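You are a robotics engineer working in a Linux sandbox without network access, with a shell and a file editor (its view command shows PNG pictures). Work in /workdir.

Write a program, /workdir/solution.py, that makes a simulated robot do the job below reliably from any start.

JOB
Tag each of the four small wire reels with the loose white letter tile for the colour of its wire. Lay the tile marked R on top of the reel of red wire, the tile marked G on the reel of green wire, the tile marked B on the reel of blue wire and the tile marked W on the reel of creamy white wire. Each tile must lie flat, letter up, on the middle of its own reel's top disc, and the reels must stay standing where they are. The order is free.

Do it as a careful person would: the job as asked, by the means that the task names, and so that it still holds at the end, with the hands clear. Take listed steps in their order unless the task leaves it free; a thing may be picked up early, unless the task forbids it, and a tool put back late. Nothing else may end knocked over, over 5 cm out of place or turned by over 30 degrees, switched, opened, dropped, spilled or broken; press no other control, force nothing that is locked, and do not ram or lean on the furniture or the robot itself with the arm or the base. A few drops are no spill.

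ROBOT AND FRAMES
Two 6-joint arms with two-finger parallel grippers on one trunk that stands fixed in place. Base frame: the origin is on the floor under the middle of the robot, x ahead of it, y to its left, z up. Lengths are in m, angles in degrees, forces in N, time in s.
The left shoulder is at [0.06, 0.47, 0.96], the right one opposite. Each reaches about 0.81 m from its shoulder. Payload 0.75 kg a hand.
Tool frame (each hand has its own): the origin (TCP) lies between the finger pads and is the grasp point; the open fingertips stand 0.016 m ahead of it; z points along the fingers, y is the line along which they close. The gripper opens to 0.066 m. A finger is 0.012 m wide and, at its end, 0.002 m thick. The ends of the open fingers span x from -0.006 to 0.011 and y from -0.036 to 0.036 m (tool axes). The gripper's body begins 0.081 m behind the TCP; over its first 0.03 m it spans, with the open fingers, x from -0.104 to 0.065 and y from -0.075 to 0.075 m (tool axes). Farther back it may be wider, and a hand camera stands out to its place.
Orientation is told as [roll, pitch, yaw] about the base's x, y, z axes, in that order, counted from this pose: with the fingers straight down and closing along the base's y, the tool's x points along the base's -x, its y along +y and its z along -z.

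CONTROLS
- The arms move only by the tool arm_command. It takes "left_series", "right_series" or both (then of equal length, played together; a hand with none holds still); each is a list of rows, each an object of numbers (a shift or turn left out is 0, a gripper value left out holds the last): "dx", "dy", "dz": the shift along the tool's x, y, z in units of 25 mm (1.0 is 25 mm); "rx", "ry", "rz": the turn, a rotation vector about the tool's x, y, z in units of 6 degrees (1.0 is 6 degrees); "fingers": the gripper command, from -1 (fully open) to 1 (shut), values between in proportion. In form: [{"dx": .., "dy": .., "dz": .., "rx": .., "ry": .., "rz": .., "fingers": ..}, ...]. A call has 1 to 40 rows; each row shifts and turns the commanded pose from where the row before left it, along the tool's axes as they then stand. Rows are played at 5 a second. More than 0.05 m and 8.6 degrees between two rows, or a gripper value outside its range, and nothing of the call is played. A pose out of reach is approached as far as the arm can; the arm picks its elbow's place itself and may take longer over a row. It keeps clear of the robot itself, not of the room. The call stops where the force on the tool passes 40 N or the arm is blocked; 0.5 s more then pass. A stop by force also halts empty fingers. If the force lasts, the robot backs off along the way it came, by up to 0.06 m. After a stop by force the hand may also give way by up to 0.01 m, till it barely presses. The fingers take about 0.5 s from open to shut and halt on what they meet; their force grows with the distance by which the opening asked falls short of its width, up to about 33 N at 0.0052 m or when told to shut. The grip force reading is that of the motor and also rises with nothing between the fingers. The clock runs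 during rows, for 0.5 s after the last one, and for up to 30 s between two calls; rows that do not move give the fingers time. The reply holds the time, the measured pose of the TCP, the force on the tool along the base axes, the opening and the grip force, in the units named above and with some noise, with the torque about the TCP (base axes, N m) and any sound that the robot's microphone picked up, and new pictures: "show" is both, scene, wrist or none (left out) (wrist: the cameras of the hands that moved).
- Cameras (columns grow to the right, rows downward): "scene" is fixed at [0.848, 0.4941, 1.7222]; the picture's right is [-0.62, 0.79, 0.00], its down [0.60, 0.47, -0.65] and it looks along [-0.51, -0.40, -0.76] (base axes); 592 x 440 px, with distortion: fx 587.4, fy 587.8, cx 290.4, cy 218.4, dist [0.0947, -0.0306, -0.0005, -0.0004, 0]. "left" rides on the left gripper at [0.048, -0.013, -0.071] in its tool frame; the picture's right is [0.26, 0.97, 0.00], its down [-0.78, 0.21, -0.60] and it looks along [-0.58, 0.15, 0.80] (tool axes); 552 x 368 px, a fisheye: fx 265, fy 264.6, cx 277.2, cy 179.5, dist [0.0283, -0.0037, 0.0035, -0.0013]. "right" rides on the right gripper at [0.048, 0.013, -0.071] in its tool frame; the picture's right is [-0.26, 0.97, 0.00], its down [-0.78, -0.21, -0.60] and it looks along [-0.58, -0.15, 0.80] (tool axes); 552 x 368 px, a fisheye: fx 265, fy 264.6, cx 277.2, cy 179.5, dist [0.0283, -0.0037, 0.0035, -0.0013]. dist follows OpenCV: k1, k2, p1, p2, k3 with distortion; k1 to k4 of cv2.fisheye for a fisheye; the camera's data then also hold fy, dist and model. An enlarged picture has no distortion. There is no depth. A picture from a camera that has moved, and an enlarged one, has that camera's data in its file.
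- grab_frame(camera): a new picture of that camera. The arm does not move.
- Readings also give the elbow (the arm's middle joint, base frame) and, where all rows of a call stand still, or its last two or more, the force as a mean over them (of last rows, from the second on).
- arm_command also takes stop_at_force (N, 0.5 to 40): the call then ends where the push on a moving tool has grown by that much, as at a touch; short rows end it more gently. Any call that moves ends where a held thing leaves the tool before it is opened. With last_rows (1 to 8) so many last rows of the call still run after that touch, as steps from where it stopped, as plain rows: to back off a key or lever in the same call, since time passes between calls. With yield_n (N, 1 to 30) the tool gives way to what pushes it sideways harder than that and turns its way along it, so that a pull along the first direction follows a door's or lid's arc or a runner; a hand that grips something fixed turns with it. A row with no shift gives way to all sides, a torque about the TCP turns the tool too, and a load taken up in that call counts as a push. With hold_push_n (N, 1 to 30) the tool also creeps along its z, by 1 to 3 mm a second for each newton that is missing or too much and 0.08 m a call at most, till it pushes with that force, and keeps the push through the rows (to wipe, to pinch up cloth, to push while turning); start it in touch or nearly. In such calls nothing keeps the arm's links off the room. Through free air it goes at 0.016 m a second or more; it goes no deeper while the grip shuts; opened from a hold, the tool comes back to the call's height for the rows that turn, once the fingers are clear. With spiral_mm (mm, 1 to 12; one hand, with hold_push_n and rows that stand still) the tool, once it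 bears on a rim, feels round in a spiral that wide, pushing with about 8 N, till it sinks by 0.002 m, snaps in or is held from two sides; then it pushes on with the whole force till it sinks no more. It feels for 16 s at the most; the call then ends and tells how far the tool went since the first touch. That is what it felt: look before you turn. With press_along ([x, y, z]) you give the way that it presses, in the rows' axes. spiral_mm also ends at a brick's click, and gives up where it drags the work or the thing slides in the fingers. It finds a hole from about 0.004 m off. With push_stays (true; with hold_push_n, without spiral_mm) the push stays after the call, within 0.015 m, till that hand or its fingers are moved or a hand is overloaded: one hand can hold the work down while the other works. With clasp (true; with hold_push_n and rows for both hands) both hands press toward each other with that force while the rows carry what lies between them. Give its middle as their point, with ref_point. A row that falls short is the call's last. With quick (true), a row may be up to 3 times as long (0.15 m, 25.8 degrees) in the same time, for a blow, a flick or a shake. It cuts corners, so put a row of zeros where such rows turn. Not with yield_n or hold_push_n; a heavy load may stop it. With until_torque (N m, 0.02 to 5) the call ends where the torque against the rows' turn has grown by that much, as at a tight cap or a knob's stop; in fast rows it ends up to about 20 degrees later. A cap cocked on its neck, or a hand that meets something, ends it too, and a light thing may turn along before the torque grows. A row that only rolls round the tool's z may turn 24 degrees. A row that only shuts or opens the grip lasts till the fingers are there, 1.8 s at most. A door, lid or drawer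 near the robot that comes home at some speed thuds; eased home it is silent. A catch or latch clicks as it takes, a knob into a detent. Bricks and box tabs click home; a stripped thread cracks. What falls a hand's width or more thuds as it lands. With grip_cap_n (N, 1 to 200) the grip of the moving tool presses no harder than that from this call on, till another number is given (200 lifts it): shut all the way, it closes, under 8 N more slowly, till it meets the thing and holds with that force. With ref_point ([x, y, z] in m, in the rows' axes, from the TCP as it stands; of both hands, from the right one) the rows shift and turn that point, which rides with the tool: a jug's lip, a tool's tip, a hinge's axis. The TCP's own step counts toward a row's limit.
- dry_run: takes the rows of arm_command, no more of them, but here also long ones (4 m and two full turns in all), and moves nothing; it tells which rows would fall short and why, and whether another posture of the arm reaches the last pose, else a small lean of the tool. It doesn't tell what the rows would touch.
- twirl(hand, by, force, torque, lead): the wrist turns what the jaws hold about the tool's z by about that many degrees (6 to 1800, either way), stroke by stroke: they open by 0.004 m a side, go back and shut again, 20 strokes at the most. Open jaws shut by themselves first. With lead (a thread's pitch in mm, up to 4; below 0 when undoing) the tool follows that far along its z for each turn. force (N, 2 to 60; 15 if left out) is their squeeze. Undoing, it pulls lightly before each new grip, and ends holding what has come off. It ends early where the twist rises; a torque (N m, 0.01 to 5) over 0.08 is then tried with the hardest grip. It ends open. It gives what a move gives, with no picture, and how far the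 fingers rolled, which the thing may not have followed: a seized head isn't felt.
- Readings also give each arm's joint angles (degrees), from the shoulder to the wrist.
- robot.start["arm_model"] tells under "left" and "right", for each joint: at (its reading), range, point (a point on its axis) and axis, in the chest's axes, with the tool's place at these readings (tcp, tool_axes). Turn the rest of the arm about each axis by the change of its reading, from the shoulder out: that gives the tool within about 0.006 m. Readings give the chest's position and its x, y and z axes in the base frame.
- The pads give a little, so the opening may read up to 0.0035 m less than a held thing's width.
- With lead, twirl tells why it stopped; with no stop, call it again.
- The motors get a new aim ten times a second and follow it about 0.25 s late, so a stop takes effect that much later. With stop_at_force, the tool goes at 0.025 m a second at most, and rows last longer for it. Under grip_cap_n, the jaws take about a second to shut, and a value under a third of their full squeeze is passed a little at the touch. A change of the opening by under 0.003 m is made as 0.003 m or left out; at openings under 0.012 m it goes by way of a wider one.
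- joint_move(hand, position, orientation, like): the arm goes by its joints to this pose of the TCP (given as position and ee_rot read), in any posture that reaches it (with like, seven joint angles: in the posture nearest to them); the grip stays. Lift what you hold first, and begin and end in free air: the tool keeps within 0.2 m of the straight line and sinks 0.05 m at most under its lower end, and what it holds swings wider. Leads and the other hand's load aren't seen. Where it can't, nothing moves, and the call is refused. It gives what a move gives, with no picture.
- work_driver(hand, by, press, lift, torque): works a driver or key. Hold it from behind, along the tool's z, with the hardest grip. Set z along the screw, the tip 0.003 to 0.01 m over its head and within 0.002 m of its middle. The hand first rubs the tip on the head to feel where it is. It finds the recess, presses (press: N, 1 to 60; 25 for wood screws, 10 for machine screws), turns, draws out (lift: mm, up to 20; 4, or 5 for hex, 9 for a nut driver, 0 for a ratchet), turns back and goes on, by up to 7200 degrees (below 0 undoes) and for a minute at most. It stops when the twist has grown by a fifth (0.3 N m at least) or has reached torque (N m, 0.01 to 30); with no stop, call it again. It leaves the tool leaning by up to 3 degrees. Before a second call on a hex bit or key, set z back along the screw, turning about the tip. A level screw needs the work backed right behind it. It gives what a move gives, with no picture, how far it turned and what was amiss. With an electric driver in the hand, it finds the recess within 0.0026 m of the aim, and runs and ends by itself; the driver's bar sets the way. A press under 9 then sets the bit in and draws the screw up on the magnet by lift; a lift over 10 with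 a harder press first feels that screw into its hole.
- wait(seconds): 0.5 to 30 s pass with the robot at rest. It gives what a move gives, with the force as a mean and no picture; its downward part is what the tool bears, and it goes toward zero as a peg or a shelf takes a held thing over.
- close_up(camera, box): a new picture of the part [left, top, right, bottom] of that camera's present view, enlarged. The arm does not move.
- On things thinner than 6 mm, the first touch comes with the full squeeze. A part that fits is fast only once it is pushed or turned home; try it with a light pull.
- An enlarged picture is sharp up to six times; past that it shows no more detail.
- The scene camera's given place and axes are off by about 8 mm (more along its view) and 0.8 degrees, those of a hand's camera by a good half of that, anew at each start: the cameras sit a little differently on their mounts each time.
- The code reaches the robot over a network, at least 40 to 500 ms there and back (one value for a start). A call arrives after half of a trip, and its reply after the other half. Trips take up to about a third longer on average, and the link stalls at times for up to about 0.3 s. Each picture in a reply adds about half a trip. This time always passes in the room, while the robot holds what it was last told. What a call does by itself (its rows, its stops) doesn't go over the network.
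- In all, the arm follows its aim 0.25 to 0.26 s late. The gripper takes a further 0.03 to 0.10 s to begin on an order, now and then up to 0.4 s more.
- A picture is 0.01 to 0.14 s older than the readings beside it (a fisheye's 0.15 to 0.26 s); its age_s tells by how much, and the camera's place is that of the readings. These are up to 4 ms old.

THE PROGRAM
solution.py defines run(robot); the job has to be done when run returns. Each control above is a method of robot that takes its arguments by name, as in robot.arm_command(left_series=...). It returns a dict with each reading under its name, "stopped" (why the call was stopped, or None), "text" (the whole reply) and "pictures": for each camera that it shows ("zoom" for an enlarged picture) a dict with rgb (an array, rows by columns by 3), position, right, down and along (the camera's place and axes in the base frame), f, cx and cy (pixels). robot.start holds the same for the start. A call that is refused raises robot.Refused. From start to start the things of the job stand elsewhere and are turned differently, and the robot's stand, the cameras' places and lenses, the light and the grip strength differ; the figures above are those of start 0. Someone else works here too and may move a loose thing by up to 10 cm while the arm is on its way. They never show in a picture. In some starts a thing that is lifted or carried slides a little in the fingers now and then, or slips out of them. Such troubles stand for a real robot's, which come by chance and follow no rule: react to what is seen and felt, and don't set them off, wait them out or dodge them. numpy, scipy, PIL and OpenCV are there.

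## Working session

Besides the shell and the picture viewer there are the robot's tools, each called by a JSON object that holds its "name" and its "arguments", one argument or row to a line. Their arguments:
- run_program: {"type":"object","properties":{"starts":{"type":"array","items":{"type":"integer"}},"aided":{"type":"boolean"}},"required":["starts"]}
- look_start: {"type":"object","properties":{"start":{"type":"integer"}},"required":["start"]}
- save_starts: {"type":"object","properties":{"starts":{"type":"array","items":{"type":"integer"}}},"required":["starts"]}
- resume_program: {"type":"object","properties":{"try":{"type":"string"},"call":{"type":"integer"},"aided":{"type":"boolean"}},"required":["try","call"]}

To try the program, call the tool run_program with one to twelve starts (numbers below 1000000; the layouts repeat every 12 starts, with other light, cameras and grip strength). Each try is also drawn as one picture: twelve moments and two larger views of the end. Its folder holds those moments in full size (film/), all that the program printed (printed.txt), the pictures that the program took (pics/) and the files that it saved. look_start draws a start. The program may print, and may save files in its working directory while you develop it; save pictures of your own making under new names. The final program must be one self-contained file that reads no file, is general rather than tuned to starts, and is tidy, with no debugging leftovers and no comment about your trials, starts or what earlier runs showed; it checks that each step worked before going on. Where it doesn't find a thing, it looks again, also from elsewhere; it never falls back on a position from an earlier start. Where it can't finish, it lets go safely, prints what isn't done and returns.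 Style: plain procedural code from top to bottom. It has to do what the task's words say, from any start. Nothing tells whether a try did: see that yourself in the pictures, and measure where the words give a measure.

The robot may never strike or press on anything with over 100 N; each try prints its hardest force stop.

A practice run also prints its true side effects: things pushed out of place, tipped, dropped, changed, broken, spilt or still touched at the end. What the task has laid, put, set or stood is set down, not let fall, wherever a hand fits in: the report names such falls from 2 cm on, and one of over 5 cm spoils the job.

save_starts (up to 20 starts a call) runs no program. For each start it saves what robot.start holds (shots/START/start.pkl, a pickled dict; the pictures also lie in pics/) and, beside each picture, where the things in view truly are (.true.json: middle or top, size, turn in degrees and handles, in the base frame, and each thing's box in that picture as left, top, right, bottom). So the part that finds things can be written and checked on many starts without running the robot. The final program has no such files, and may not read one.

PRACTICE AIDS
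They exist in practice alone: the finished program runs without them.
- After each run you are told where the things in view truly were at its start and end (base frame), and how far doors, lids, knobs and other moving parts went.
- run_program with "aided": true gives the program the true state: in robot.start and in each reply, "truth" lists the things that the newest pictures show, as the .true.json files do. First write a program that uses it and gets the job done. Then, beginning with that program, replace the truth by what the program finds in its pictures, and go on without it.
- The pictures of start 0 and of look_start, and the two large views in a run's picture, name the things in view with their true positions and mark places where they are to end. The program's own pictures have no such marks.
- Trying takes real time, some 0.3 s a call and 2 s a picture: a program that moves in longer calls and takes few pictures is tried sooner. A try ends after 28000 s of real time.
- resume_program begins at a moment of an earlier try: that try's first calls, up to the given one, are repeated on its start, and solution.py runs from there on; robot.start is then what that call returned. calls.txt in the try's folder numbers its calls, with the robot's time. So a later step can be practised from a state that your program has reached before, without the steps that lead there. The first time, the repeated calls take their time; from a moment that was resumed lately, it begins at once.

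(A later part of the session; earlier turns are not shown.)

```bash
cd /workdir; cat src/h_act.py
```

```text
# ------------------------------------------------------------------ looking

PARKED = {"left": upright(0.26, 0.40, 0.96), "right": upright(0.26, -0.36, 0.96)}
SURVEY_YS = {"left": (0.34, 0.27, 0.17, 0.09), "right": (-0.03, -0.10, -0.19, -0.27)}
SURVEY_YAW = {"left": -15 * DEG, "right": 15 * DEG}


def go_to(scene, hand, goal, **options):
    """Travels above the reels to a true pose, by the lowest way that keeps clear of the furniture."""
    start = true_pose(hand)
    ways = []
    for z in (TOP_Z + 0.025, 0.83, 0.88, 0.96):
        z = max(z, start[2, 3], goal[2, 3])
        ways.append([within_reach(hand, at_height(end, z), 0.01) for end in (start, goal)])

    def room_on(way):
        return round(room(scene, poses_between(*way, 0.025, 15 * DEG), FULL_OPENING), 1)

    way = max(ways, key=room_on) if scene["board"] is not None else ways[0]
    return move(hand, way + [goal], **options)


def park(scene, hand):
    if distance(true_pose(hand), PARKED[hand["side"]]) > 0.03:
        go_to(scene, hand, PARKED[hand["side"]])


def make_way_for(scene, hands, hand):
    for other in hands:
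        if other is not hand:
            park(scene, other)


def look(scene, hand):
    return take_in(scene, hand, photograph(hand), 0.005)


def track(scene, hand, target):
    """Measures the hand's pose against one thing. Tells whether that and the reels near it stayed put."""
    view = place_view(hand, photograph(hand))
    near = [other for other in all_things(scene) if other is not target and other["seen"]
            and distance(other["pose"], target["pose"]) < 0.13]
    things = [dict(target, slack=np.zeros(6))] + [dict(other, slack=ON_THE_LEVEL / 8) for other in near]
    fit_outlines(view, np.array([0.003] * 3 + [1 * DEG] * 3), things, [0.004, 0.003, 0.002, 0.001, 0.001])
    note("track", " ".join("%s%s:%.2f/%d/%d" % (t["kind"][0], t["name"], t["match"], t["pinned"], t["shown"]) for t in things), step_between(true_pose(hand), view["pose"] @ inverse(hand["mount"])))  # DEBUG
    target["seen"] = well_matched(things[0], 4)
    for known, fitted in zip(near, things[1:]):
        known["seen"] = known["kind"] == "tile" or fitted["shown"] < 40 or fitted["match"] > 0.3
    if target["seen"]:
        learn_drift(hand, view)
    return all(thing["seen"] for thing in [target] + near)


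def survey(scene, hands):
    """Finds each camera's place on its hand and makes a first map. Tells whether that worked."""
    for hand in hands:
        park(scene, hand)
    sightings = []
    for hand in hands:
        side, views, mount = hand["side"], [], None
        for xs in ((0.26, 0.33, 0.27, 0.34), (0.30, 0.24, 0.31, 0.25)):
            for x, y in zip(xs, SURVEY_YS[side]):
                move(hand, [upright(x, y, 0.90, SURVEY_YAW[side])], opening=FULL_OPENING)
                views.append(photograph(hand))
            mount = find_mount(views, hand["mount"], hand["opening"])
            if mount is not None:
                break
        park(scene, hand)
        if mount is None:
            return False
        note("mount", side, step_between(hand["mount"], mount))  # DEBUG
        hand["mount"] = mount
        for view in views:
            if take_in(scene, hand, view, 0.015):
                sightings.append((hand, view))
                anchor_map(scene, sightings)
    if sightings:
        measure_furniture(scene, [view for _, view in sightings])
    return bool(sightings)


def is_seen(scene, kind, name):
    return name in scene[kind] and scene[kind][name]["seen"]


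def look_around(scene, hands):
    """Looks from one place after another till every tile and reel has been seen or is given up."""
    def behind(thing):
        return upright(thing["pose"][0, 3] - 0.06, thing["pose"][1, 3], 0.86)

    edge = scene["board"][0, 3]
    places = [upright(edge + depth, y, 0.89) for depth in (-0.02, 0.04) for y in np.arange(-0.26, 0.45, 0.07)]
    places += [behind(thing) for thing in all_things(scene) if not thing["seen"]]
    places = [place for place in places if room(scene, [place], FULL_OPENING) > 0.7]
    scene["lost"] = [key for key in scene["lost"] if not is_seen(scene, *key)]
    while True:
        sought = [(kind, name) for name in "WBGR" for kind in ("reel", "tile")
                  if not is_seen(scene, kind, name) and (kind, name) not in scene["lost"]]
        if not (sought and places):
            scene["lost"] += sought
            return
        kind, name = sought[0]
        if name in scene[kind]:
            places.sort(key=lambda place: distance(place, behind(scene[kind][name])))
        place = places.pop(0)
        hand = max(hands, key=lambda hand: spare_reach(hand, place))
        make_way_for(scene, hands, hand)
        go_to(scene, hand, within_reach(hand, place, 0.03), opening=FULL_OPENING)
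        look(scene, hand)


def viewpoint(hand_pose):
    """A pose above and behind one at a tile, from which the camera shows the tile whole."""
    back = unit(hand_pose[:3, 0] * [1, 1, 0])
    return nudged(hand_pose, np.r_[0.068 * UP + back * (0.018 - 0.06 * hand_pose[2, 0]), 0, 0, 0])


def inspect(scene, hand, hand_pose, opening):
    """Takes a close look at what lies at a pose."""
    closest = viewpoint(hand_pose)
    goal = closest if room(scene, [closest], opening) > 0.6 else raised(hand_pose, 0.068)
    go_to(scene, hand, within_reach(hand, goal, 0.01), opening=opening)
    look(scene, hand)


# ------------------------------------------------------------------ handling tiles

GRIP_FORCE = 12


def touch_down(scene, hand, tile, goal, leeway):
    """Lowers the fingertips onto a pose at a tile, correcting on the way. Tells whether they got there."""
    def step_to(height, stride):
        arrived = move(hand, [raised(goal, height)], stride) and track(scene, hand, tile)
        note("down", height, step_between(goal, true_pose(hand)), hand["force"])  # DEBUG
        return arrived and true_pose(hand)[2, 3] - goal[2, 3] < 1.2 * max(height, 0) + 0.007

    if not all(step_to(height, 0.006) for height in (0.052, 0.035, 0.02, 0.01, 0.004)):
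        return False
    for _ in range(4):
        if abs(inward(goal, true_pose(hand)[:3, 3])[1]) > leeway and not step_to(0.003, 0.003):
            return False
    for depth in (0.0025, 0.0015, 0.0015):
        if not step_to(-depth, 0.003):
            return False
        if true_pose(hand)[2, 3] < goal[2, 3] + 0.0005:
            return True
    return False


def let_go(hand, opening):
    """Opens the fingers and rises straight up, clear of the reels."""
    play(hand, [], opening=opening, rest=3)
    hand["held"] = None
    here = true_pose(hand)
    if here[2, 3] < TOP_Z + 0.02:
        rise_to(hand, raised(here, 0.008))
        creep(hand, at_height(here, TOP_Z + 0.028), 0.025)


def slide(scene, plan):
    """Presses the shut fingers on a tile and draws it along the board. Tells whether it moved along."""
    hand, tile, press = plan["hand"], plan["tile"], plan["pose"]
    play(hand, [], opening=0.0, rest=6, grip_cap_n=GRIP_FORCE)
    if touch_down(scene, hand, tile, press, 0.002):
        creep(hand, raised(nudged(press, plan["shift"]), -0.0015), 0.013)
        note("slid", step_between(nudged(press, plan["shift"]), true_pose(hand)), hand["force"])  # DEBUG
    end = true_pose(hand)
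    let_go(hand, 0.0)
    tile["seen"] = False
    inspect(scene, hand, end, 0.05)
    return distance(scene["tile"][tile["name"]]["pose"], tile["pose"]) > np.linalg.norm(plan["shift"]) / 2


def carry_height(hand, hand_pose):
    """The pose at which both the fingertips and the held tile pass over the reels."""
    return raised(hand_pose, TOP_Z + CARRY_GAP - lowest_point(hand_pose, hand["held"]))


def pinch(hand):
    """Shuts the fingers, easing off the ground where that holds them back. Tells whether they hold a tile."""
    play(hand, [], opening=0.0, rest=7, grip_cap_n=GRIP_FORCE)
    for _ in range(3):
        note("shut", hand["opening"])  # DEBUG
        if hand["opening"] > TILE_WIDTH + 0.0015:
            play(hand, [raised(hand["aim"], 0.002)], opening=0.0, rest=5, grip_cap_n=GRIP_FORCE + 6)
    return holding(hand)


def pick_up(scene, plan):
    """Pinches a tile and lifts it clear of what is around it. Tells whether the hand has it."""
    hand, tile, grasp = plan["hand"], plan["tile"], plan["pose"]
    back_off = plan_backing_off(scene, tile, grasp)
    if not (touch_down(scene, hand, tile, grasp, (plan["opening"] - TILE_WIDTH) / 2 - 0.0015) and pinch(hand)):
        return False
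    hand["held"] = inverse(grasp) @ tile["pose"]
    hand["held"][0, 3] += inward(true_pose(hand), grasp[:3, 3])[0]
    del scene["tile"][tile["name"]]
    clear = nudged(grasp, back_off)
    if back_off.any() and not move(hand, [raised(clear, 0.001)], 0.003):
        return False
    return (reach_height(hand, raised(clear, 0.012), 0.006)
            and creep(hand, carry_height(hand, clear), 0.02) and holding(hand))


def lower_onto(scene, hand, reel, axes):
    """Centres the held tile just above a reel and lowers it. Tells whether it got there.

    The fingertips stop just short of the disc, since the reel would slide along with them.
    A tile that hangs askew goes down till the disc has swung it nearly level.
    """
    for _ in range(5):
        if not (move(hand, [over_reel(axes, hand["held"], reel, 0.006)], 0.003) and track(scene, hand, reel)):
            return False
        note("set", step_between(over_reel(axes, hand["held"], reel, 0), true_pose(hand)), hand["held"][:3, 3])  # DEBUG
        if distance(true_pose(hand) @ hand["held"], reel["pose"]) < 0.002:
            break
    goal = over_reel(axes, hand["held"], reel, 0.0025)
    goal = raised(goal, min(TOP_Z + 0.01 - (goal @ hand["held"])[2, 3], 0))
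    for _ in range(3):
        if not move(hand, [goal], 0.002):
            return False
        note("set down", step_between(raised(goal, -0.0025), true_pose(hand)), hand["force"])  # DEBUG
        if true_pose(hand)[2, 3] < goal[2, 3] + 0.0015:
            break
    return holding(hand)


def lay_on_reel(scene, hand, name):
    """Carries the held tile onto its reel; plans anew where the reel moves or the tile turns in the fingers."""
    for _ in range(4):
        if not (holding(hand) and rise_to(hand, carry_height(hand, true_pose(hand)))):
            return False
        look(scene, hand)
        reel, held, start = scene["reel"][name], hand["held"], true_pose(hand)
        goal = plan_placing(scene, hand, start, held, reel, [])[0] if reel["seen"] else None
        if goal is None:
            return False
        z = max(carry_height(hand, end)[2, 3] for end in (start, goal))
        if (rise_to(hand, at_height(start, z)) and creep(hand, at_height(goal, z), 0.025) and track(scene, hand, reel)
                and np.linalg.norm(step_between(held, hand["held"])[3:]) < 5 * DEG
                and lower_onto(scene, hand, reel, goal[:3, :3])):
            return True
    return False


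def put_back(hand, grasp):
    """Lowers the held tile onto the place where it was taken."""
    if distance(true_pose(hand), grasp) > 0.015:
        rise_to(hand, carry_height(hand, true_pose(hand)))
        creep(hand, carry_height(hand, grasp), 0.025)
    creep(hand, raised(grasp, 0.004), 0.015)
    reach_height(hand, raised(grasp, 0.0005), 0.0015)


def transfer(scene, plan):
    """Takes a tile and lays it on its reel, or else sets it down again. Tells whether it is on its reel."""
    hand, tile = plan["hand"], plan["tile"]
    name = tile["name"]
    placed = pick_up(scene, plan) and lay_on_reel(scene, hand, name)
    note("placed", placed, hand["opening"])  # DEBUG
    if not placed and hand["held"] is not None and holding(hand):
        put_back(hand, plan["pose"])
    end = true_pose(hand)
    lies = tile["pose"] if hand["held"] is None else end @ hand["held"]
    scene["tile"][name] = dict(tile, pose=lies, seen=False, quality=0)
    let_go(hand, RELEASE_OPENING if placed else plan["opening"])
    inspect(scene, hand, end, 0.05)
    return is_tagged(scene, name)


# ------------------------------------------------------------------ the job

def is_tagged(scene, name):
    tile, reel = scene["tile"].get(name), scene["reel"].get(name)
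    return bool(tile and reel and tile["seen"] and reel["seen"] and reel_under(scene, tile) is reel
                and distance(tile["pose"], reel["pose"]) < 0.005)


def do_next_step(scene, hands):
    """Works on one tile that is not on its reel yet. Tells whether there was anything to do."""
    tiles = [tile for name, tile in scene["tile"].items()
             if tile["seen"] and is_seen(scene, "reel", name) and not is_tagged(scene, name)]
    plan = choose_plan(scene, hands, tiles)
    if plan is None:
        return False
    hand, name = plan["hand"], plan["tile"]["name"]
    make_way_for(scene, hands, hand)
    plan["tile"]["seen"] = False
    inspect(scene, hand, plan["pose"], plan["opening"] or 0.05)
    tile = scene["tile"][name]
    again = choose_plan(scene, [hand], [tile]) if tile["seen"] and not is_tagged(scene, name) else None
    note("plan", name, hand["side"], plan["cost"], again and (again["cost"], yaw_of(again["pose"]) / DEG, lean_of(again["pose"]) / DEG, again["opening"], again["shift"]))  # DEBUG
    if again and same_place(tile, plan["tile"], 0.015):
        go_to(scene, hand, raised(again["pose"], 0.068), opening=again["opening"], grip_cap_n=GRIP_FORCE)
        if not (transfer if again["shift"] is None else slide)(scene, again):
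            scene["failed"].append(again["pose"])
    return True


def tag_reels(scene, hands):
    checked = False
    for _ in range(30):
        look_around(scene, hands)
        note_map(scene, hands)  # DEBUG
        if do_next_step(scene, hands):
            checked = False
        elif checked:
            return
        else:
            for thing in all_things(scene):
                thing["seen"] = False
            scene["lost"], checked = [], True


def run(robot):
    hands = [new_hand(robot, side) for side in ("left", "right")]
    scene = new_scene()
    try:
        if survey(scene, hands):
            tag_reels(scene, hands)
    except robot.Refused as refusal:
        print("The robot refused a move:", refusal)
    for hand in hands:
        let_go(hand, RELEASE_OPENING)
        park(scene, hand)
    missing = [name for name in NAMES if not is_tagged(scene, name)]
    print("Not on their reels: tiles " + ", ".join(missing) if missing else "All four reels are tagged.")
```

```bash
cd /workdir; ls runs/014_start115 runs/014_start115/film; grep -E "MAP|plan|slid|placed|STOP|SOUND" runs/014_start115/log.txt | cut -c1-260; echo; grep -E "MAP|plan|slid|placed|STOP|SOUND" runs/014_start116/log.txt | cut -c1-260
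```

```text
runs/014_start115:
calls.txt
film
film.png
log.txt
pics
printed.txt
solution.py
state011.pkl
state020.pkl
state022.pkl
state025.pkl
state027.pkl
state029.pkl
state031.pkl
state033.pkl
state035.pkl
state040.pkl
state046.pkl
state048.pkl
state054.pkl
state057.pkl
state060.pkl
state062.pkl
state064.pkl
state066.pkl
state068.pkl
state070.pkl
state077.pkl
state081.pkl
state083.pkl
state089.pkl
state091.pkl
state094.pkl
state096.pkl
state098.pkl
state100.pkl
state102.pkl
state104.pkl
state110.pkl
state117.pkl
state119.pkl
state125.pkl
state127.pkl
state129.pkl
state131.pkl
state133.pkl
state135.pkl
state137.pkl
state139.pkl
state141.pkl
state143.pkl
state145.pkl
state147.pkl
state149.pkl
state151.pkl
state153.pkl
state155.pkl
state157.pkl
state159.pkl
state161.pkl
state163.pkl
state165.pkl
state167.pkl
state169.pkl
state171.pkl
state173.pkl
state175.pkl
state177.pkl
state179.pkl
state181.pkl
state183.pkl
state185.pkl
state187.pkl
state189.pkl
state191.pkl
state193.pkl
state195.pkl
state197.pkl
state199.pkl
state201.pkl
state203.pkl
state205.pkl
state207.pkl
state209.pkl
state211.pkl
state213.pkl
state215.pkl
state217.pkl
state219.pkl
state221.pkl
state223.pkl
state225.pkl
state227.pkl
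state229.pkl
state231.pkl

runs/014_start115/film:
00_0s.png
01_27s.png
02_78s.png
03_100s.png
04_128s.png
05_160s.png
06_224s.png
07_296s.png
08_377s.png
09_479s.png
10_683s.png
11_777s.png
#20 MAP tW(0.398,0.210,9) tG(0.328,0.011,-0) tB(0.328,0.064,-1) tR(0.318,-0.128,1) rW(0.364,0.303) rG(0.328,-0.041) rB(0.364,0.118) rR(0.342,-0.229) edge 0.288 box -0.288
#22 plan R right 2.257 (2.205 1.317 6 0.044 None)
#49 placed True 0.0315
#54 MAP tW(0.398,0.210,9) tG(0.328,0.011,-0) tB(0.328,0.064,-1) tR(0.342,-0.229,1^) rW(0.364,0.303) rG(0.328,-0.040) rB(0.364,0.118) rR(0.342,-0.229) edge 0.288 box -0.288
#57 plan B left 3.09 (3.055 -1.025 6 0.044 None)
#84 placed True 0.0315
#89 MAP tW(0.398,0.210,9) tG(0.327,0.010,-1) tR(0.342,-0.229,1^) tB(0.366,0.119,-1^) rW(0.364,0.303) rG(0.327,-0.042) rB(0.364,0.119) rR(0.342,-0.229) edge 0.288 box -0.288
#91 plan W left 3.475 (3.475 9.257 12 0.044 None)
#120 placed True 0.0315
#125 MAP tG(0.327,0.010,-1) tR(0.342,-0.229,1^) tB(0.366,0.119,-1^) tW(0.366,0.302,-6^) rW(0.364,0.302) rG(0.327,-0.042) rB(0.364,0.119) rR(0.342,-0.229) edge 0.288 box -0.288
#127 plan G left 8.253 None
#129 MAP tG(0.327,0.010,-1) tR(0.342,-0.229,1^) tB(0.366,0.119,-1^) tW(0.366,0.302,-6^) rW(0.364,0.302) rG(0.327,-0.042) rB(0.364,0.119) rR(0.342,-0.229) edge 0.288 box -0.288
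#131 plan G left 8.285 None
#133 MAP tG(0.327,0.010,-1) tR(0.342,-0.229,1^) tB(0.366,0.119,-1^) tW(0.366,0.302,-6^) rW(0.364,0.302) rG(0.327,-0.042) rB(0.364,0.119) rR(0.342,-0.229) edge 0.288 box -0.288
#135 plan G left 8.258 None
#137 MAP tG(0.327,0.010,-0) tR(0.342,-0.229,1^) tB(0.366,0.119,-1^) tW(0.366,0.302,-6^) rW(0.364,0.302) rG(0.327,-0.042) rB(0.364,0.119) rR(0.342,-0.229) edge 0.288 box -0.288
#139 plan G left 8.217 None
#141 MAP tG(0.327,0.010,-0) tR(0.342,-0.229,1^) tB(0.366,0.119,-1^) tW(0.366,0.302,-6^) rW(0.364,0.302) rG(0.327,-0.042) rB(0.364,0.119) rR(0.342,-0.229) edge 0.288 box -0.288
#143 plan G left 8.229 None
#145 MAP tG(0.327,0.010,-0) tR(0.342,-0.229,1^) tB(0.366,0.119,-1^) tW(0.366,0.302,-6^) rW(0.364,0.302) rG(0.327,-0.042) rB(0.364,0.119) rR(0.342,-0.229) edge 0.288 box -0.288
#147 plan G left 8.236 None
#149 MAP tG(0.327,0.010,-1) tR(0.342,-0.229,1^) tB(0.366,0.119,-1^) tW(0.366,0.302,-6^) rW(0.364,0.302) rG(0.327,-0.042) rB(0.364,0.119) rR(0.342,-0.229) edge 0.288 box -0.288
#151 plan G left 8.268 None
#153 MAP tG(0.327,0.010,-0) tR(0.342,-0.229,1^) tB(0.366,0.119,-1^) tW(0.366,0.302,-6^) rW(0.364,0.302) rG(0.327,-0.042) rB(0.364,0.119) rR(0.342,-0.229) edge 0.288 box -0.288
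#155 plan G left 8.23 None
#157 MAP tG(0.327,0.010,-0) tR(0.342,-0.229,1^) tB(0.366,0.119,-1^) tW(0.366,0.302,-6^) rW(0.364,0.302) rG(0.327,-0.042) rB(0.364,0.119) rR(0.342,-0.229) edge 0.288 box -0.288
#159 plan G left 8.214 None
#161 MAP tG(0.327,0.010,-0) tR(0.342,-0.229,1^) tB(0.366,0.119,-1^) tW(0.366,0.302,-6^) rW(0.364,0.302) rG(0.327,-0.042) rB(0.364,0.119) rR(0.342,-0.229) edge 0.288 box -0.288
#163 plan G left 8.172 None
#165 MAP tG(0.327,0.010,-0) tR(0.342,-0.229,1^) tB(0.366,0.119,-1^) tW(0.366,0.302,-6^) rW(0.364,0.302) rG(0.327,-0.042) rB(0.364,0.119) rR(0.342,-0.229) edge 0.288 box -0.288
#167 plan G left 8.185 None
#169 MAP tG(0.327,0.010,-0) tR(0.342,-0.229,1^) tB(0.366,0.119,-1^) tW(0.366,0.302,-6^) rW(0.364,0.302) rG(0.327,-0.042) rB(0.364,0.119) rR(0.342,-0.229) edge 0.288 box -0.288
#171 plan G left 8.217 None
#173 MAP tG(0.327,0.010,-0) tR(0.342,-0.229,1^) tB(0.366,0.119,-1^) tW(0.366,0.302,-6^) rW(0.364,0.302) rG(0.327,-0.042) rB(0.364,0.119) rR(0.342,-0.229) edge 0.288 box -0.288
#175 plan G left 8.218 None
#177 MAP tG(0.327,0.010,-0) tR(0.342,-0.229,1^) tB(0.366,0.119,-1^) tW(0.366,0.302,-6^) rW(0.364,0.302) rG(0.327,-0.042) rB(0.364,0.119) rR(0.342,-0.229) edge 0.288 box -0.288
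#179 plan G left 8.213 None
#181 MAP tG(0.327,0.010,-1) tR(0.342,-0.229,1^) tB(0.366,0.119,-1^) tW(0.366,0.302,-6^) rW(0.364,0.302) rG(0.327,-0.042) rB(0.364,0.119) rR(0.342,-0.229) edge 0.288 box -0.288
#183 plan G left 8.259 None
#185 MAP tG(0.327,0.010,-0) tR(0.342,-0.229,1^) tB(0.366,0.119,-1^) tW(0.366,0.302,-6^) rW(0.364,0.302) rG(0.327,-0.042) rB(0.364,0.119) rR(0.342,-0.229) edge 0.288 box -0.288
#187 plan G left 8.238 None
#189 MAP tG(0.327,0.010,-1) tR(0.342,-0.229,1^) tB(0.366,0.119,-1^) tW(0.366,0.302,-6^) rW(0.364,0.302) rG(0.327,-0.042) rB(0.364,0.119) rR(0.342,-0.229) edge 0.288 box -0.288
#191 plan G left 8.27 None
#193 MAP tG(0.327,0.010,-0) tR(0.342,-0.229,1^) tB(0.366,0.119,-1^) tW(0.366,0.302,-6^) rW(0.364,0.302) rG(0.327,-0.042) rB(0.364,0.119) rR(0.342,-0.229) edge 0.288 box -0.288
#195 plan G left 8.218 None
#197 MAP tG(0.327,0.010,-0) tR(0.342,-0.229,1^) tB(0.366,0.119,-1^) tW(0.366,0.302,-6^) rW(0.364,0.302) rG(0.327,-0.042) rB(0.364,0.119) rR(0.342,-0.229) edge 0.288 box -0.288
#199 plan G left 8.225 None
#201 MAP tG(0.327,0.010,-1) tR(0.342,-0.229,1^) tB(0.366,0.119,-1^) tW(0.366,0.302,-6^) rW(0.364,0.302) rG(0.327,-0.042) rB(0.364,0.119) rR(0.342,-0.229) edge 0.288 box -0.288
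#203 plan G left 8.249 None
#205 MAP tG(0.327,0.010,-0) tR(0.342,-0.229,1^) tB(0.366,0.119,-1^) tW(0.366,0.302,-6^) rW(0.364,0.302) rG(0.327,-0.042) rB(0.364,0.119) rR(0.342,-0.229) edge 0.288 box -0.288
#207 plan G left 8.233 None
#209 MAP tG(0.327,0.010,-0) tR(0.342,-0.229,1^) tB(0.366,0.119,-1^) tW(0.366,0.302,-6^) rW(0.364,0.302) rG(0.327,-0.042) rB(0.364,0.119) rR(0.342,-0.229) edge 0.288 box -0.288
#211 plan G left 8.185 None
#213 MAP tG(0.327,0.010,-1) tR(0.342,-0.229,1^) tB(0.366,0.119,-1^) tW(0.366,0.302,-6^) rW(0.364,0.302) rG(0.327,-0.042) rB(0.364,0.119) rR(0.342,-0.229) edge 0.288 box -0.288
#215 plan G left 8.257 None
#217 MAP tG(0.327,0.010,-0) tR(0.342,-0.229,1^) tB(0.366,0.119,-1^) tW(0.366,0.302,-6^) rW(0.364,0.302) rG(0.327,-0.042) rB(0.364,0.119) rR(0.342,-0.229) edge 0.288 box -0.288
#219 plan G left 8.209 None
#221 MAP tG(0.327,0.010,-0) tR(0.342,-0.229,1^) tB(0.366,0.119,-1^) tW(0.366,0.302,-6^) rW(0.364,0.302) rG(0.327,-0.042) rB(0.364,0.119) rR(0.342,-0.229) edge 0.288 box -0.288
#223 plan G left 8.205 None
#225 MAP tG(0.327,0.010,-1) tR(0.342,-0.229,1^) tB(0.366,0.119,-1^) tW(0.366,0.302,-6^) rW(0.364,0.302) rG(0.327,-0.042) rB(0.364,0.119) rR(0.342,-0.229) edge 0.288 box -0.288
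#227 plan G left 8.262 None
#229 MAP tG(0.327,0.010,-0) tR(0.342,-0.229,1^) tB(0.366,0.119,-1^) tW(0.366,0.302,-6^) rW(0.364,0.302) rG(0.327,-0.042) rB(0.364,0.119) rR(0.342,-0.229) edge 0.288 box -0.288
#231 plan G left 8.194 None

#20 MAP tW(0.375,0.184,-154) tB(0.378,0.063,0) tG(0.378,0.009,1) tR(0.403,-0.142,-103) rW(0.383,0.301) rB(0.413,0.117) rG(0.392,-0.042) rR(0.383,-0.226) edge 0.336 box -0.284
#22 plan B left 2.361 (2.361 -0.09563 18 0.044 None)
#49 placed True 0.0312
#54 MAP tW(0.375,0.184,-154) tG(0.378,0.008,1) tR(0.403,-0.142,-103) tB(0.414,0.118,-0^) rW(0.383,0.301) rB(0.413,0.117) rG(0.392,-0.042) rR(0.383,-0.226) edge 0.336 box -0.284
#56 plan W left 4.566 (4.583 25.54 18 0.04 None)
#85 placed True 0.0312
#90 MAP tG(0.378,0.008,1) tR(0.403,-0.142,-103) tB(0.414,0.118,-0^) tW(0.382,0.303,-169^) rW(0.383,0.301) rB(0.413,0.117) rG(0.392,-0.042) rR(0.383,-0.226) edge 0.336 box -0.284
#92 plan G left 7.702 (7.712 -60 8 0 [0.0, 36.0, 0.0, 0.0, 0.0, 0.0])
#109 slid [-0.5, 0.1, -1.2, -0.1, 0.1, -0.0] [11.2, -17.2, -8.3]
#116 MAP tG(0.378,0.008,1) tR(0.403,-0.142,-103) tB(0.414,0.119,-0^) tW(0.382,0.303,-169^) rW(0.383,0.301) rB(0.413,0.117) rG(0.392,-0.042) rR(0.383,-0.226) edge 0.336 box -0.284
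#118 plan G left 7.77 (7.775 -30 16 0 [0.0, 36.0, 0.0, 0.0, 0.0, 0.0])
#135 slid [-0.2, -0.4, -1.0, 0.0, -0.1, -0.0] [9.4, -16.5, -8.2]
#142 MAP tG(0.380,0.015,2) tR(0.403,-0.142,-103) tB(0.414,0.119,-0^) tW(0.382,0.303,-169^) rW(0.383,0.301) rB(0.413,0.117) rG(0.392,-0.042) rR(0.383,-0.226) edge 0.336 box -0.284
#144 plan G left 7.177 (7.341 30 8 0 [-9.2, 22.2, 0.0, 0.0, 0.0, 0.0])
#162 slid [0.6, 0.2, 0.4, -0.3, 0.1, -0.0] [11.1, -19.5, -6.3]
#170 MAP tG(0.375,0.029,1) tR(0.403,-0.142,-103) tB(0.414,0.119,-0^) tW(0.382,0.303,-169^) rW(0.383,0.301) rB(0.413,0.117) rG(0.392,-0.043) rR(0.383,-0.226) edge 0.336 box -0.284
#173 plan G right 3.611 (3.611 0.3827 18 0.044 None)
#187 placed False 0
#194 MAP tG(0.375,0.043,-0) tR(0.403,-0.142,-103) tB(0.414,0.119,-0^) tW(0.382,0.303,-169^) rW(0.383,0.301) rB(0.413,0.117) rG(0.392,-0.043) rR(0.383,-0.226) edge 0.336 box -0.284
#197 plan G left 1.515 (1.52 0.2814 12 0.044 None)
#202 placed False 0.0442
#262 MAP tG?(0.375,0.043,0) tR(0.403,-0.142,-103) tB(0.414,0.119,-0^) tW(0.383,0.303,-169^) rW(0.383,0.300) rB(0.413,0.117) rG(0.392,-0.043) rR(0.382,-0.226) edge 0.336 box -0.284
#265 plan R right 9.182 (9.172 -0 16 0 [-36.0, 0.0, 0.0, 0.0, 0.0, 0.0])
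#282 slid [1.0, 0.9, 0.1, 0.3, -0.1, 0.1] [9.6, 10.5, -4.0]
#290 MAP tG?(0.375,0.043,0) tR(0.377,-0.141,-102) tB(0.414,0.119,-0^) tW(0.383,0.303,-169^) rW(0.383,0.300) rB(0.413,0.117) rG(0.392,-0.044) rR(0.382,-0.225) edge 0.336 box -0.284
#292 plan R right 3.965 (3.377 77.22 18 0.044 None)
#319 placed True 0.0312
#324 MAP tG?(0.375,0.043,0) tB(0.414,0.119,-0^) tW(0.383,0.303,-169^) tR(0.382,-0.228,-163^) rW(0.383,0.300) rB(0.413,0.117) rG(0.392,-0.043) rR(0.381,-0.226) edge 0.336 box -0.284
#334 MAP tG(0.467,0.056,0) tB(0.414,0.119,-0^) tW(0.382,0.303,-169^) tR(0.382,-0.228,-163^) rW(0.383,0.300) rB(0.413,0.117) rG(0.392,-0.045) rR(0.381,-0.226) edge 0.336 box -0.284
#337 plan G left 15.8 None
#399 MAP tG?(0.467,0.056,0) tB(0.414,0.119,-0^) tW(0.383,0.303,-169^) tR(0.382,-0.228,-163^) rW(0.383,0.300) rB(0.413,0.117) rG(0.391,-0.044) rR(0.381,-0.226) edge 0.336 box -0.284
#475 MAP tG?(0.467,0.056,0) tB(0.414,0.119,-0^) tW(0.383,0.303,-169^) tR(0.382,-0.228,-163^) rW(0.383,0.300) rB(0.413,0.117) rG(0.391,-0.045) rR(0.381,-0.227) edge 0.336 box -0.284
```

```bash
cd /workdir; cat my/lib.py my/t11.py my/t10.py my/t17.py my/pics.py
```

```text
import pickle,glob,time,sys,json
for f in sorted(glob.glob('/workdir/src/[a-y]_*.py')): exec(compile(open(f).read(),f,'exec'))
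np.set_printoptions(precision=4,suppress=True,linewidth=200)
def draw(view,things,g=0.7):
    im=(255*(view['rgb'][:,:,::-1]/255)**g).astype('u1').copy()
    im[view['hidden']>0]=im[view['hidden']>0]*[1,0.7,1]
    reels=[t for t in things if t['kind']=='reel']
    for t in things:
        l,px,ac=outline(view,t,reels)
        if not len(px): continue
        m,c=find_edges(view,t['kind'],px,ac,2)
        for p,mm,cc in zip(px,m,c): cv2.circle(im,tuple(np.round(p*16).astype(int)),12,(0,255,0) if cc and abs(mm)<1 else (0,0,255),-1,16,4)
        cv2.putText(im,'%s %.2f'%(t.get('name',''),t.get('match',0)),tuple(px.mean(0).astype(int)),0,0.4,(0,255,255),1)
    return im
def mont(ims,n,out='/workdir/my/v.png'):
    H=max(i.shape[0] for i in ims); W=max(i.shape[1] for i in ims)
    ims=[cv2.copyMakeBorder(i,0,H-i.shape[0],0,W-i.shape[1],0) for i in ims]
    while len(ims)%n: ims.append(np.zeros_like(ims[0]))
    cv2.imwrite(out,np.vstack([np.hstack(ims[i:i+n]) for i in range(0,len(ims),n)]))
def read_hand(r,h):
    R=Rotation.from_euler('xyz',r[h+'_ee_rot'],degrees=True).as_matrix()@FINGERS_DOWN
    return pose(np.array(r[h+'_position'])+R[:,2]*TIP_AHEAD,R)
def truth_things(s):
    out=[]
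    for c in ['scene','left','right']:
        for t in json.load(open(f'/workdir/shots/{s}/pics/000_{c}.true.json'))['things']:
            if t['centre'][2]<0.75 and ('tile' in t['name'] or 'reel' in t['name']) and not any(o['centre']==t['centre'] for o in out): out.append(t)
    out.sort(key=lambda t:t['centre'][1])
    T=[dict(kind='tile',pose=flat_pose(*t['centre'][:2],BOARD_Z,(t['yaw']+90)*DEG)) for t in out if 'tile' in t['name']]
    Q=[dict(kind='reel',pose=flat_pose(*t['centre'][:2],BOARD_Z)) for t in out if 'reel' in t['name']]
    for L in (T,Q):
        for t,n in zip(L,'RGBW'): t['name']=n
    return T+Q
def replay(d):
    """call number -> (state, view with believed pose, masks)"""
    S=sorted(glob.glob(d+'/state*.pkl')); P=[p for p in sorted(glob.glob(d+'/pics/*.png')) if not p.split('/')[-1].startswith('000')]
    S=S[2:]; P=P[len(P)-len(S):]
    return {int(s[-7:-4]):(s,p) for s,p in zip(S,P)}
def load(entry,mask=True):
    s=pickle.load(open(entry[0],'rb')); pic=json.load(open(entry[1][:-4]+'.json')); pic['rgb']=cv2.imread(entry[1])[:,:,::-1]
    assert s['side'] in entry[1]
    v=view_of(pic); H=nudged(s['read'],s['drift']); v['pose']=H@s['mount']
    if mask: hide_fingers(v,H,s['opening'])
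    return s,v,H
def note(*a): pass
exec(open('/workdir/my/t10.py').read().split("def solve")[0])
def picture(scene,log):
    im=np.full((200,760,3),255,np.uint8); b=scene['board']
    P=lambda p:np.stack([(0.42-p[...,1])*1000,190-(p[...,0]-b[0,3]+0.03)*1000],-1).astype(np.int32)
    for x in (0,.134): cv2.line(im,(0,int(160-x*1000)),(760,int(160-x*1000)),(150,150,150))
    cv2.rectangle(im,tuple(map(int,P(np.array([b[0,3]+.091,scene['box']])))),(760,0),(100,100,100),-1)
    for r in scene['reel'].values(): cv2.circle(im,tuple(map(int,P(r['pose'][:3,3]))),34,(0,0,0))
    C=np.array([[1,1,0],[1,-1,0],[-1,-1,0],[-1,1,0]])*[.031,.016,0]
    for t,p in log:
        cv2.polylines(im,[P(outward(t,C))],True,(200,0,0))
        if p:
            for side in(-1,1): 
                for h in (0,.04): cv2.polylines(im,[P(outward(p['pose'],finger_section(h,p['opening'],side)[[0,1,3,2]]))],True,(0,0,255) if p['shift'] is None else (0,160,0))
    return im
def solve(scene,hands):
    todo=list('RGBW'); out=[]; log=[]
    for _ in range(10):
        if not todo: break
        t0=time.time(); p=choose_plan(scene,hands,[scene['tile'][n] for n in todo])
        if not p:
            out.append('NO PLAN '+''.join(todo)); log+=[(scene['tile'][n]['pose'],None) for n in todo]; break
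        t=p['tile']; n=t['name']; g=p['pose']; held=inverse(g)@t['pose']; reel=scene['reel'][n]; log.append((t['pose'],p))
        pts=outward(g,hand_points(p['opening']))
        txt='%s %s c%.1f yaw%4.0f lean%3.0f sh%3.0f op%2.0f | furn%3.0f reel%3.0f tile%3.0f spare%3.0f t%.1f'%(n,p['hand']['side'][0],p['cost'],yaw_of(g)/DEG,lean_deg(g),1e3*inward(t['pose'],g[:3,3])[0],1e3*p['opening'],1e3*furniture_gap(scene,pts),1e3*min(gap_to(r,pts).min() for r in scene['reel'].values()),1e3*min(gap_to(r,pts).min() for r in scene['tile'].values() if r is not t),1e3*spare_reach(p['hand'],g),time.time()-t0)
        if p['shift'] is None:
            goal,c=plan_placing(scene,p['hand'],g,held,reel,[t]); txt+=' place c%.1f back %s'%(c,(plan_backing_off(scene,t,g)[:2]*1e3).round())
            t['pose']=goal@held; todo.remove(n)
        else:
            txt+=' SLIDE %s'%(p['shift'][:2]*1e3).round(); t['pose']=nudged(t['pose'],p['shift'])
        out.append(txt)
    return out,log
if __name__=='__main__':
  ims=[]
  for s in range(12):
    scene,hands=true_scene(s); out,log=solve(scene,hands); print(s)
    for l in out:
        if 'SLIDE' in l or 'NO' in l or float(l.split()[2][1:])>4.5 or '[0. 0.]' not in l: print('   ',l)
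    ims.append(picture(scene,log)); cv2.putText(ims[-1],str(s),(5,20),0,0.7,(0,0,0),2)
  mont(ims,2)
exec(open('/workdir/my/lib.py').read())
import re
def true_scene(s):
    T=truth_things(s); scene=new_scene()
    for t in T: scene[t['kind']][t['name']]=t
    g=scene['tile']['G']['pose'][:2,3]
    start=pickle.load(open(f'/workdir/shots/{s}/start.pkl','rb'))
    keys=[t for c in ['scene','left','right'] for t in json.load(open(f'/workdir/shots/{s}/pics/000_{c}.true.json'))['things'] if 'piano' in t['name'] and 'sharp' not in t['name']]
    edge=round((keys[0]['centre'][0]-0.547)/0.05)*0.05+0.335
    scene['board']=flat_pose(edge,0,BOARD_Z); scene['box']=-0.283+(0.05 if abs(g[1]-0.06)<0.02 else 0)
    hands=[dict(side=side,arm=arm_of(start,side)) for side in ('left','right')]
    return scene,hands
def lean_deg(p): return np.arcsin(p[2,0]*-1)/DEG
def solve(scene,hands,verbose=True):
    todo=list('RGBW'); out=[]
    while todo:
        t0=time.time(); plans=[p for p in (plan_transfer(scene,hands,scene['tile'][n]) for n in todo) if p]
        if not plans:
            out.append('NO PLAN '+''.join(todo)); break
        p=min(plans,key=lambda p:p['cost']); t=p['tile']; n=t['name']; g=p['grasp']; held=inverse(g)@t['pose']; reel=scene['reel'][n]
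        goal,c=plan_placing(scene,p['hand'],g,held,reel,[t])
        pts=outward(g,hand_points(p['opening']))
        out.append('%s %s c%.1f yaw%4.0f lean%3.0f sh%3.0f op%2.0f | furn%3.0f reel%3.0f tile%3.0f spare%3.0f | place yaw%4.0f c%.1f spare%3.0f furn%3.0f t%.1f'%(n,p['hand']['side'][0],p['cost'],yaw_of(g)/DEG,lean_deg(g),1e3*inward(t['pose'],g[:3,3])[0],1e3*p['opening'],1e3*furniture_gap(scene,pts),1e3*min(gap_to(r,pts).min() for r in scene['reel'].values()),1e3*min(gap_to(r,pts).min() for r in scene['tile'].values() if r is not t),1e3*spare_reach(p['hand'],g),yaw_of(goal)/DEG,c,1e3*spare_reach(p['hand'],goal),1e3*furniture_gap(scene,outward(goal,hand_points(0.046))),time.time()-t0))
        t['pose']=goal@held; todo.remove(n)
    return out
if __name__=='__main__':
  for s in range(12):
    try: scene,hands=true_scene(s)
    except Exception as e: print(s,'err',e); continue
    print(s,'edge',round(scene['board'][0,3],3),scene['box'],len(all_things(scene)))
    for l in solve(scene,hands): print('   ',l)
import sys; sys.path.insert(0,'/workdir/my')
from lib import *
ims=[]
_wm=well_matched
def well_matched(t,p=9): return t['match']>(.6 if t['kind']=='tile' else .3) and t['pinned']>=5
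import lib; lib.well_matched=well_matched
for a in sys.argv[2:]:
    if a.startswith('runs'): R=replay(a); d=a; continue
    s,v,H=load(R[int(a)]); p0=v['pose'].copy(); T=find_things(v,.02,[])
    print(d,a,(step_between(p0,v['pose'])*[1e3,1e3,1e3,57,57,57]).round(1),[(t['kind'][0],t['name'],round(t['match'],2),int(t['pinned']),t['shown'],t['pose'][:2,3].round(3).tolist()) for t in T])
    v['hidden']*=0; hide_fingers(v,H,s['opening'])
    im=draw(v,T,0.65); cv2.putText(im,d.split('start')[-1]+' #'+a,(5,15),0,0.5,(0,255,255),1); ims.append(im)
mont(ims,int(sys.argv[1]))
import sys; sys.path.insert(0,'/workdir/my')
from lib import *
ims=[]
for a in sys.argv[2:]:
    if a.startswith('runs'): R=replay(a); d=a; continue
    s,v,H=load(R[int(a)],False); T=[]
    if s['held'] is not None:
        hide_fingers(v,H,s['opening']); T=[dict(kind='tile',pose=H@measure_held(v,H,s['held']))]; v['hidden']*=0
    im=draw(v,T,0.65); cv2.putText(im,d.split('start')[-1]+' #'+a,(5,15),0,0.5,(0,255,255),1); ims.append(im)
mont(ims,int(sys.argv[1]))
```

```bash
cd /workdir; sed -n '/^#170/,/^#210/p' runs/014_start116/log.txt | cut -c1-220; sed -n '/^#324/,/^#345/p' runs/014_start116/log.txt | cut -c1-220; cat runs/014_start116/printed.txt | tail -30; python3 my/t17.py 3 runs/014_start116 199 201 208 326 333 337 2>&1 | tail
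```

```text
#170 look left rG:1.00/38 rB:0.86/43 tB^:1.00/36 tG:1.00/29 [2.8, 2.1, -3.7, 1.3, 0.8, -1.6] [-0.0, -0.2, 1.0, -0.3, 0.2, -1.4]
#170 MAP tG(0.375,0.029,1) tR(0.403,-0.142,-103) tB(0.414,0.119,-0^) tW(0.382,0.303,-169^) rW(0.383,0.301) rB(0.413,0.117) rG(0.392,-0.043) rR(0.383,-0.226) edge 0.336 box -0.284
#173 look right rNone:0.80/15 tG:1.00/35 rR:0.96/15 [1.2, 0.8, -4.4, 0.3, 0.1, -2.4] [-0.6, 0.5, -0.2, 0.4, -0.1, 1.6]
#173 plan G right 3.611 (3.611 0.3827 18 0.044 None)
#176 track tG:1.00/35/96 tB:0.00/0/0 rB:1.00/11/29 rG:1.00/26/64 [-1.3, -0.2, 0.9, 0.2, 0.1, 0.0]
#176 down 0.052 [-2.0, -0.6, 53.4, 0.0, 0.2, 0.2] [0.7, 1.0, 5.1]
#178 track tG:1.00/35/96 tB:0.00/0/0 rB:1.00/4/21 rG:0.98/15/42 [0.0, -0.1, -0.2, -0.3, -0.1, 0.0]
#178 down 0.035 [0.8, 0.1, 36.3, -0.1, 0.1, -0.1] [-4.7, -8.6, 4.6]
#180 track tG:1.00/35/96 tB:0.00/0/0 rB:0.00/0/0 rG:0.89/13/44 [0.1, 0.0, 0.2, -0.0, -0.0, -0.0]
#180 down 0.02 [0.0, -2.4, 18.8, 0.2, -0.1, -0.0] [-0.8, -0.9, 3.5]
#182 track tG:1.00/35/96 tB:0.00/0/0 rB:0.00/0/0 rG:1.00/7/25 [0.3, -0.2, 0.2, -0.4, 0.0, 0.1]
#182 down 0.01 [1.4, 0.3, 9.5, -0.4, -0.0, -0.0] [-8.0, -19.0, 4.8]
#184 track tG:1.00/35/96 tB:0.00/0/0 rB:0.00/0/0 rG:0.83/8/30 [0.1, -0.3, 0.6, 0.2, 0.1, -0.1]
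#184 down 0.004 [0.2, -1.1, 2.8, -0.2, 0.1, 0.2] [2.8, 5.8, 3.2]
#186 track tG:0.99/34/96 tB:0.00/0/0 rB:0.00/0/0 rG:0.75/5/20 [0.3, 0.1, -0.4, -0.0, 0.1, -0.0]
#186 down -0.0025 [-0.0, 0.5, -0.5, 0.1, 0.3, 0.2] [-7.8, -17.6, 5.9]
#187 shut 0
#187 shut 0
#187 shut 0
#187 placed False 0
#194 look right rG:0.87/22 tG:1.00/35 rR:0.98/15 [0.1, 1.4, -4.4, 0.3, -0.0, -2.3] [-0.4, 0.5, -0.2, 0.3, -0.2, 1.6]
#194 MAP tG(0.375,0.043,-0) tR(0.403,-0.142,-103) tB(0.414,0.119,-0^) tW(0.382,0.303,-169^) rW(0.383,0.301) rB(0.413,0.117) rG(0.392,-0.043) rR(0.383,-0.226) edge 0.336 box -0.284
#197 look left rG:1.00/25 rB:0.82/22 tG:1.00/35 tR:1.00/18 rW:0.90/37 [3.7, 2.8, -4.4, 1.8, 0.9, -1.3] [-0.1, 0.0, 0.7, -0.3, 0.5, -1.2]
#197 plan G left 1.515 (1.52 0.2814 12 0.044 None)
#200 track tG:1.00/35/96 tB:1.00/1/12 rB:0.96/25/74 rG:0.97/35/78 [-0.6, 0.1, -0.2, -0.1, -0.3, -0.1]
#200 down 0.052 [0.1, -0.1, 51.5, -0.4, -0.4, -0.1] [-4.8, 7.7, 4.5]
#202 track tG:0.19/0/96 tB:0.00/0/2 rB:0.89/15/54 rG:1.00/26/62 [0.3, -0.2, 1.2, 0.1, -0.2, 0.4]
#202 down 0.035 [-0.1, 1.1, 35.1, 0.4, -0.0, -0.1] [-7.0, 12.9, 3.6]
#202 placed False 0.0442
#208 look left rG:1.00/37 rB:0.91/33 rW:0.86/42 tR:1.00/35 [3.0, 2.3, -3.5, 2.0, 0.8, -1.3] [0.0, -0.0, 0.6, -0.3, 0.8, -1.2]
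#210 look left rG:0.99/25 rB:0.82/36 rR:1.00/20 rW:0.93/31 tB^:1.00/33 [3.2, 2.6, -3.0, 1.1, 0.9, -1.7] [-0.2, -0.3, 0.9, -0.1, 0.4, -1.6]
#324 look right rR:0.89/43 rG:0.97/27 tR^:1.00/35 [-1.9, -2.1, -2.3, 1.4, 0.2, -2.2] [-0.9, -0.2, 1.0, 1.0, -1.6, 1.0]
#324 MAP tG?(0.375,0.043,0) tB(0.414,0.119,-0^) tW(0.383,0.303,-169^) tR(0.382,-0.228,-163^) rW(0.383,0.300) rB(0.413,0.117) rG(0.392,-0.043) rR(0.381,-0.226) edge 0.336 box -0.284
#327 look left rW:0.86/41 rB:1.00/21 tW^:1.00/35 [1.1, -2.1, -2.1, 1.0, 1.3, -1.3] [0.1, 0.2, 0.1, -0.2, 0.6, -1.0]
#329 look left rG:0.97/53 rW:0.80/42 rB:0.84/40 tB^:1.00/35 tW^:1.00/36 [1.7, 1.8, -2.3, 0.8, 1.0, -1.6] [-0.2, -0.2, 0.7, 0.0, 0.3, -1.6]
#331 look left rB:0.85/39 rG:1.00/23 rW:0.95/32 rR:0.98/14 tB^:1.00/35 tG:0.96/31 [2.7, 2.2, -3.9, 1.3, 0.7, -1.8] [-0.0, -0.0, 0.7, -0.4, 0.4, -1.6]
#334 look right rR:0.85/43 rG:1.00/20 tR^:1.00/35 [-1.0, -2.2, -3.2, 1.1, -0.1, -2.3] [-1.0, -0.3, 1.2, 1.0, -1.7, 0.8]
#334 MAP tG(0.467,0.056,0) tB(0.414,0.119,-0^) tW(0.382,0.303,-169^) tR(0.382,-0.228,-163^) rW(0.383,0.300) rB(0.413,0.117) rG(0.392,-0.045) rR(0.381,-0.226) edge 0.336 box -0.284
#337 look left rB:0.95/42 rG:1.00/17 tB^:1.00/19 [3.0, 2.2, -3.7, 1.8, 0.2, -1.0] [0.0, 0.0, 0.6, -0.8, 0.4, -0.7]
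#337 plan G left 15.8 None
#339 look left rW:0.80/43 rB:0.83/38 rW:0.93/26 tB^:1.00/35 tW^:1.00/36 [1.7, 2.1, -2.9, 0.9, 0.9, -1.5] [-0.1, -0.2, 0.7, -0.1, 0.4, -1.5]
#341 look left rW:0.96/52 rW:0.75/39 rB:0.85/40 tB^:1.00/35 tW^:1.00/36 [1.4, 2.6, -3.1, 0.7, 0.9, -1.7] [-0.2, -0.3, 0.9, 0.0, 0.2, -1.7]
#343 look left rG:0.92/43 rB:0.90/39 rW:0.73/40 rR:0.81/23 tB^:1.00/28 tW^:1.00/36 [1.2, 3.6, -3.1, 0.8, 0.8, -1.8] [-0.2, -0.4, 1.2, -0.0, 0.2, -1.8]
#345 look left rG:0.99/34 rW:0.93/34 rB:0.86/41 tB^:0.98/35 rR:0.84/20 [2.6, 1.8, -2.6, 1.2, 1.1, -1.9] [-0.2, 0.1, 0.2, -0.0, 0.9, -1.9]
Not on their reels: tiles G
Traceback (most recent call last):
  File "/workdir/my/t17.py", line 9, in <module>
    s,v,H=load(R[int(a)]); p0=v['pose'].copy(); T=find_things(v,.02,[])
               ~^^^^^^^^
KeyError: 199
```

View /workdir/runs/014_start116/film.png

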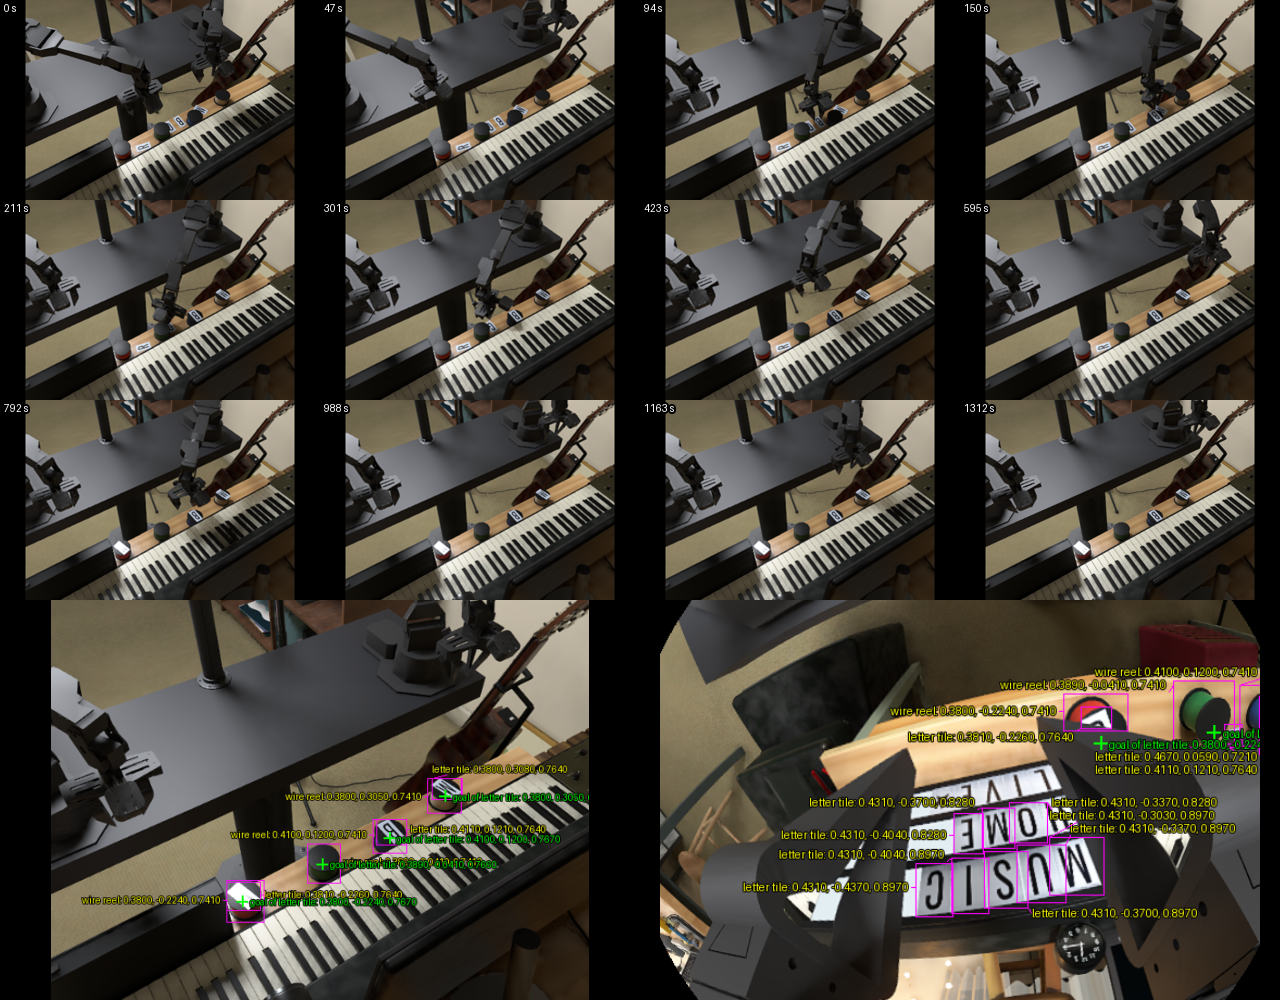

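```bash
cd /workdir; python3 my/t17.py 3 runs/014_start116 186 194 200 202 331 337 2>&1 | cut -c1-400 | tail
```

```text
runs/014_start116 186 [-0.   0.  -1.2 -0.4 -0.8  0. ] [('r', None, 0.35, 14, 96, [0.408, 0.032])]
runs/014_start116 194 [ 0.   0.  -1.5 -0.1 -0.2  0. ] [('r', 'G', 0.88, 22, 68, [0.393, -0.044]), ('r', None, 0.33, 13, 119, [0.542, 0.051]), ('t', 'G', 1.0, 35, 96, [0.375, 0.041])]
runs/014_start116 200 [-0.   0.  -0.6 -0.1 -0.4 -0. ] [('r', 'G', 0.97, 35, 77, [0.393, -0.043]), ('r', 'B', 0.97, 25, 73, [0.413, 0.117]), ('t', 'G', 1.0, 35, 96, [0.376, 0.042])]
runs/014_start116 202 [-0.  -0.   0.5 -0.1  0.  -0. ] [('r', 'G', 1.0, 26, 62, [0.392, -0.043]), ('r', 'B', 0.89, 14, 53, [0.412, 0.117]), ('t', 'G', 0.93, 28, 96, [0.468, 0.056])]
runs/014_start116 331 [-0.  -0.  -2.   0.4 -0.2 -0. ] [('r', 'B', 0.85, 39, 102, [0.413, 0.117]), ('r', 'G', 1.0, 23, 62, [0.393, -0.043]), ('r', 'W', 0.95, 32, 77, [0.383, 0.301]), ('r', 'R', 0.98, 14, 43, [0.384, -0.225]), ('t', 'B', 1.0, 35, 93, [0.414, 0.119]), ('t', 'G', 0.96, 31, 96, [0.468, 0.057])]
runs/014_start116 337 [-0.  -0.  -0.5 -0.1 -0.5  0. ] [('r', 'B', 0.95, 42, 103, [0.413, 0.117]), ('r', None, 1.0, 17, 45, [0.391, -0.044]), ('t', 'B', 1.0, 19, 76, [0.415, 0.119])]
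```

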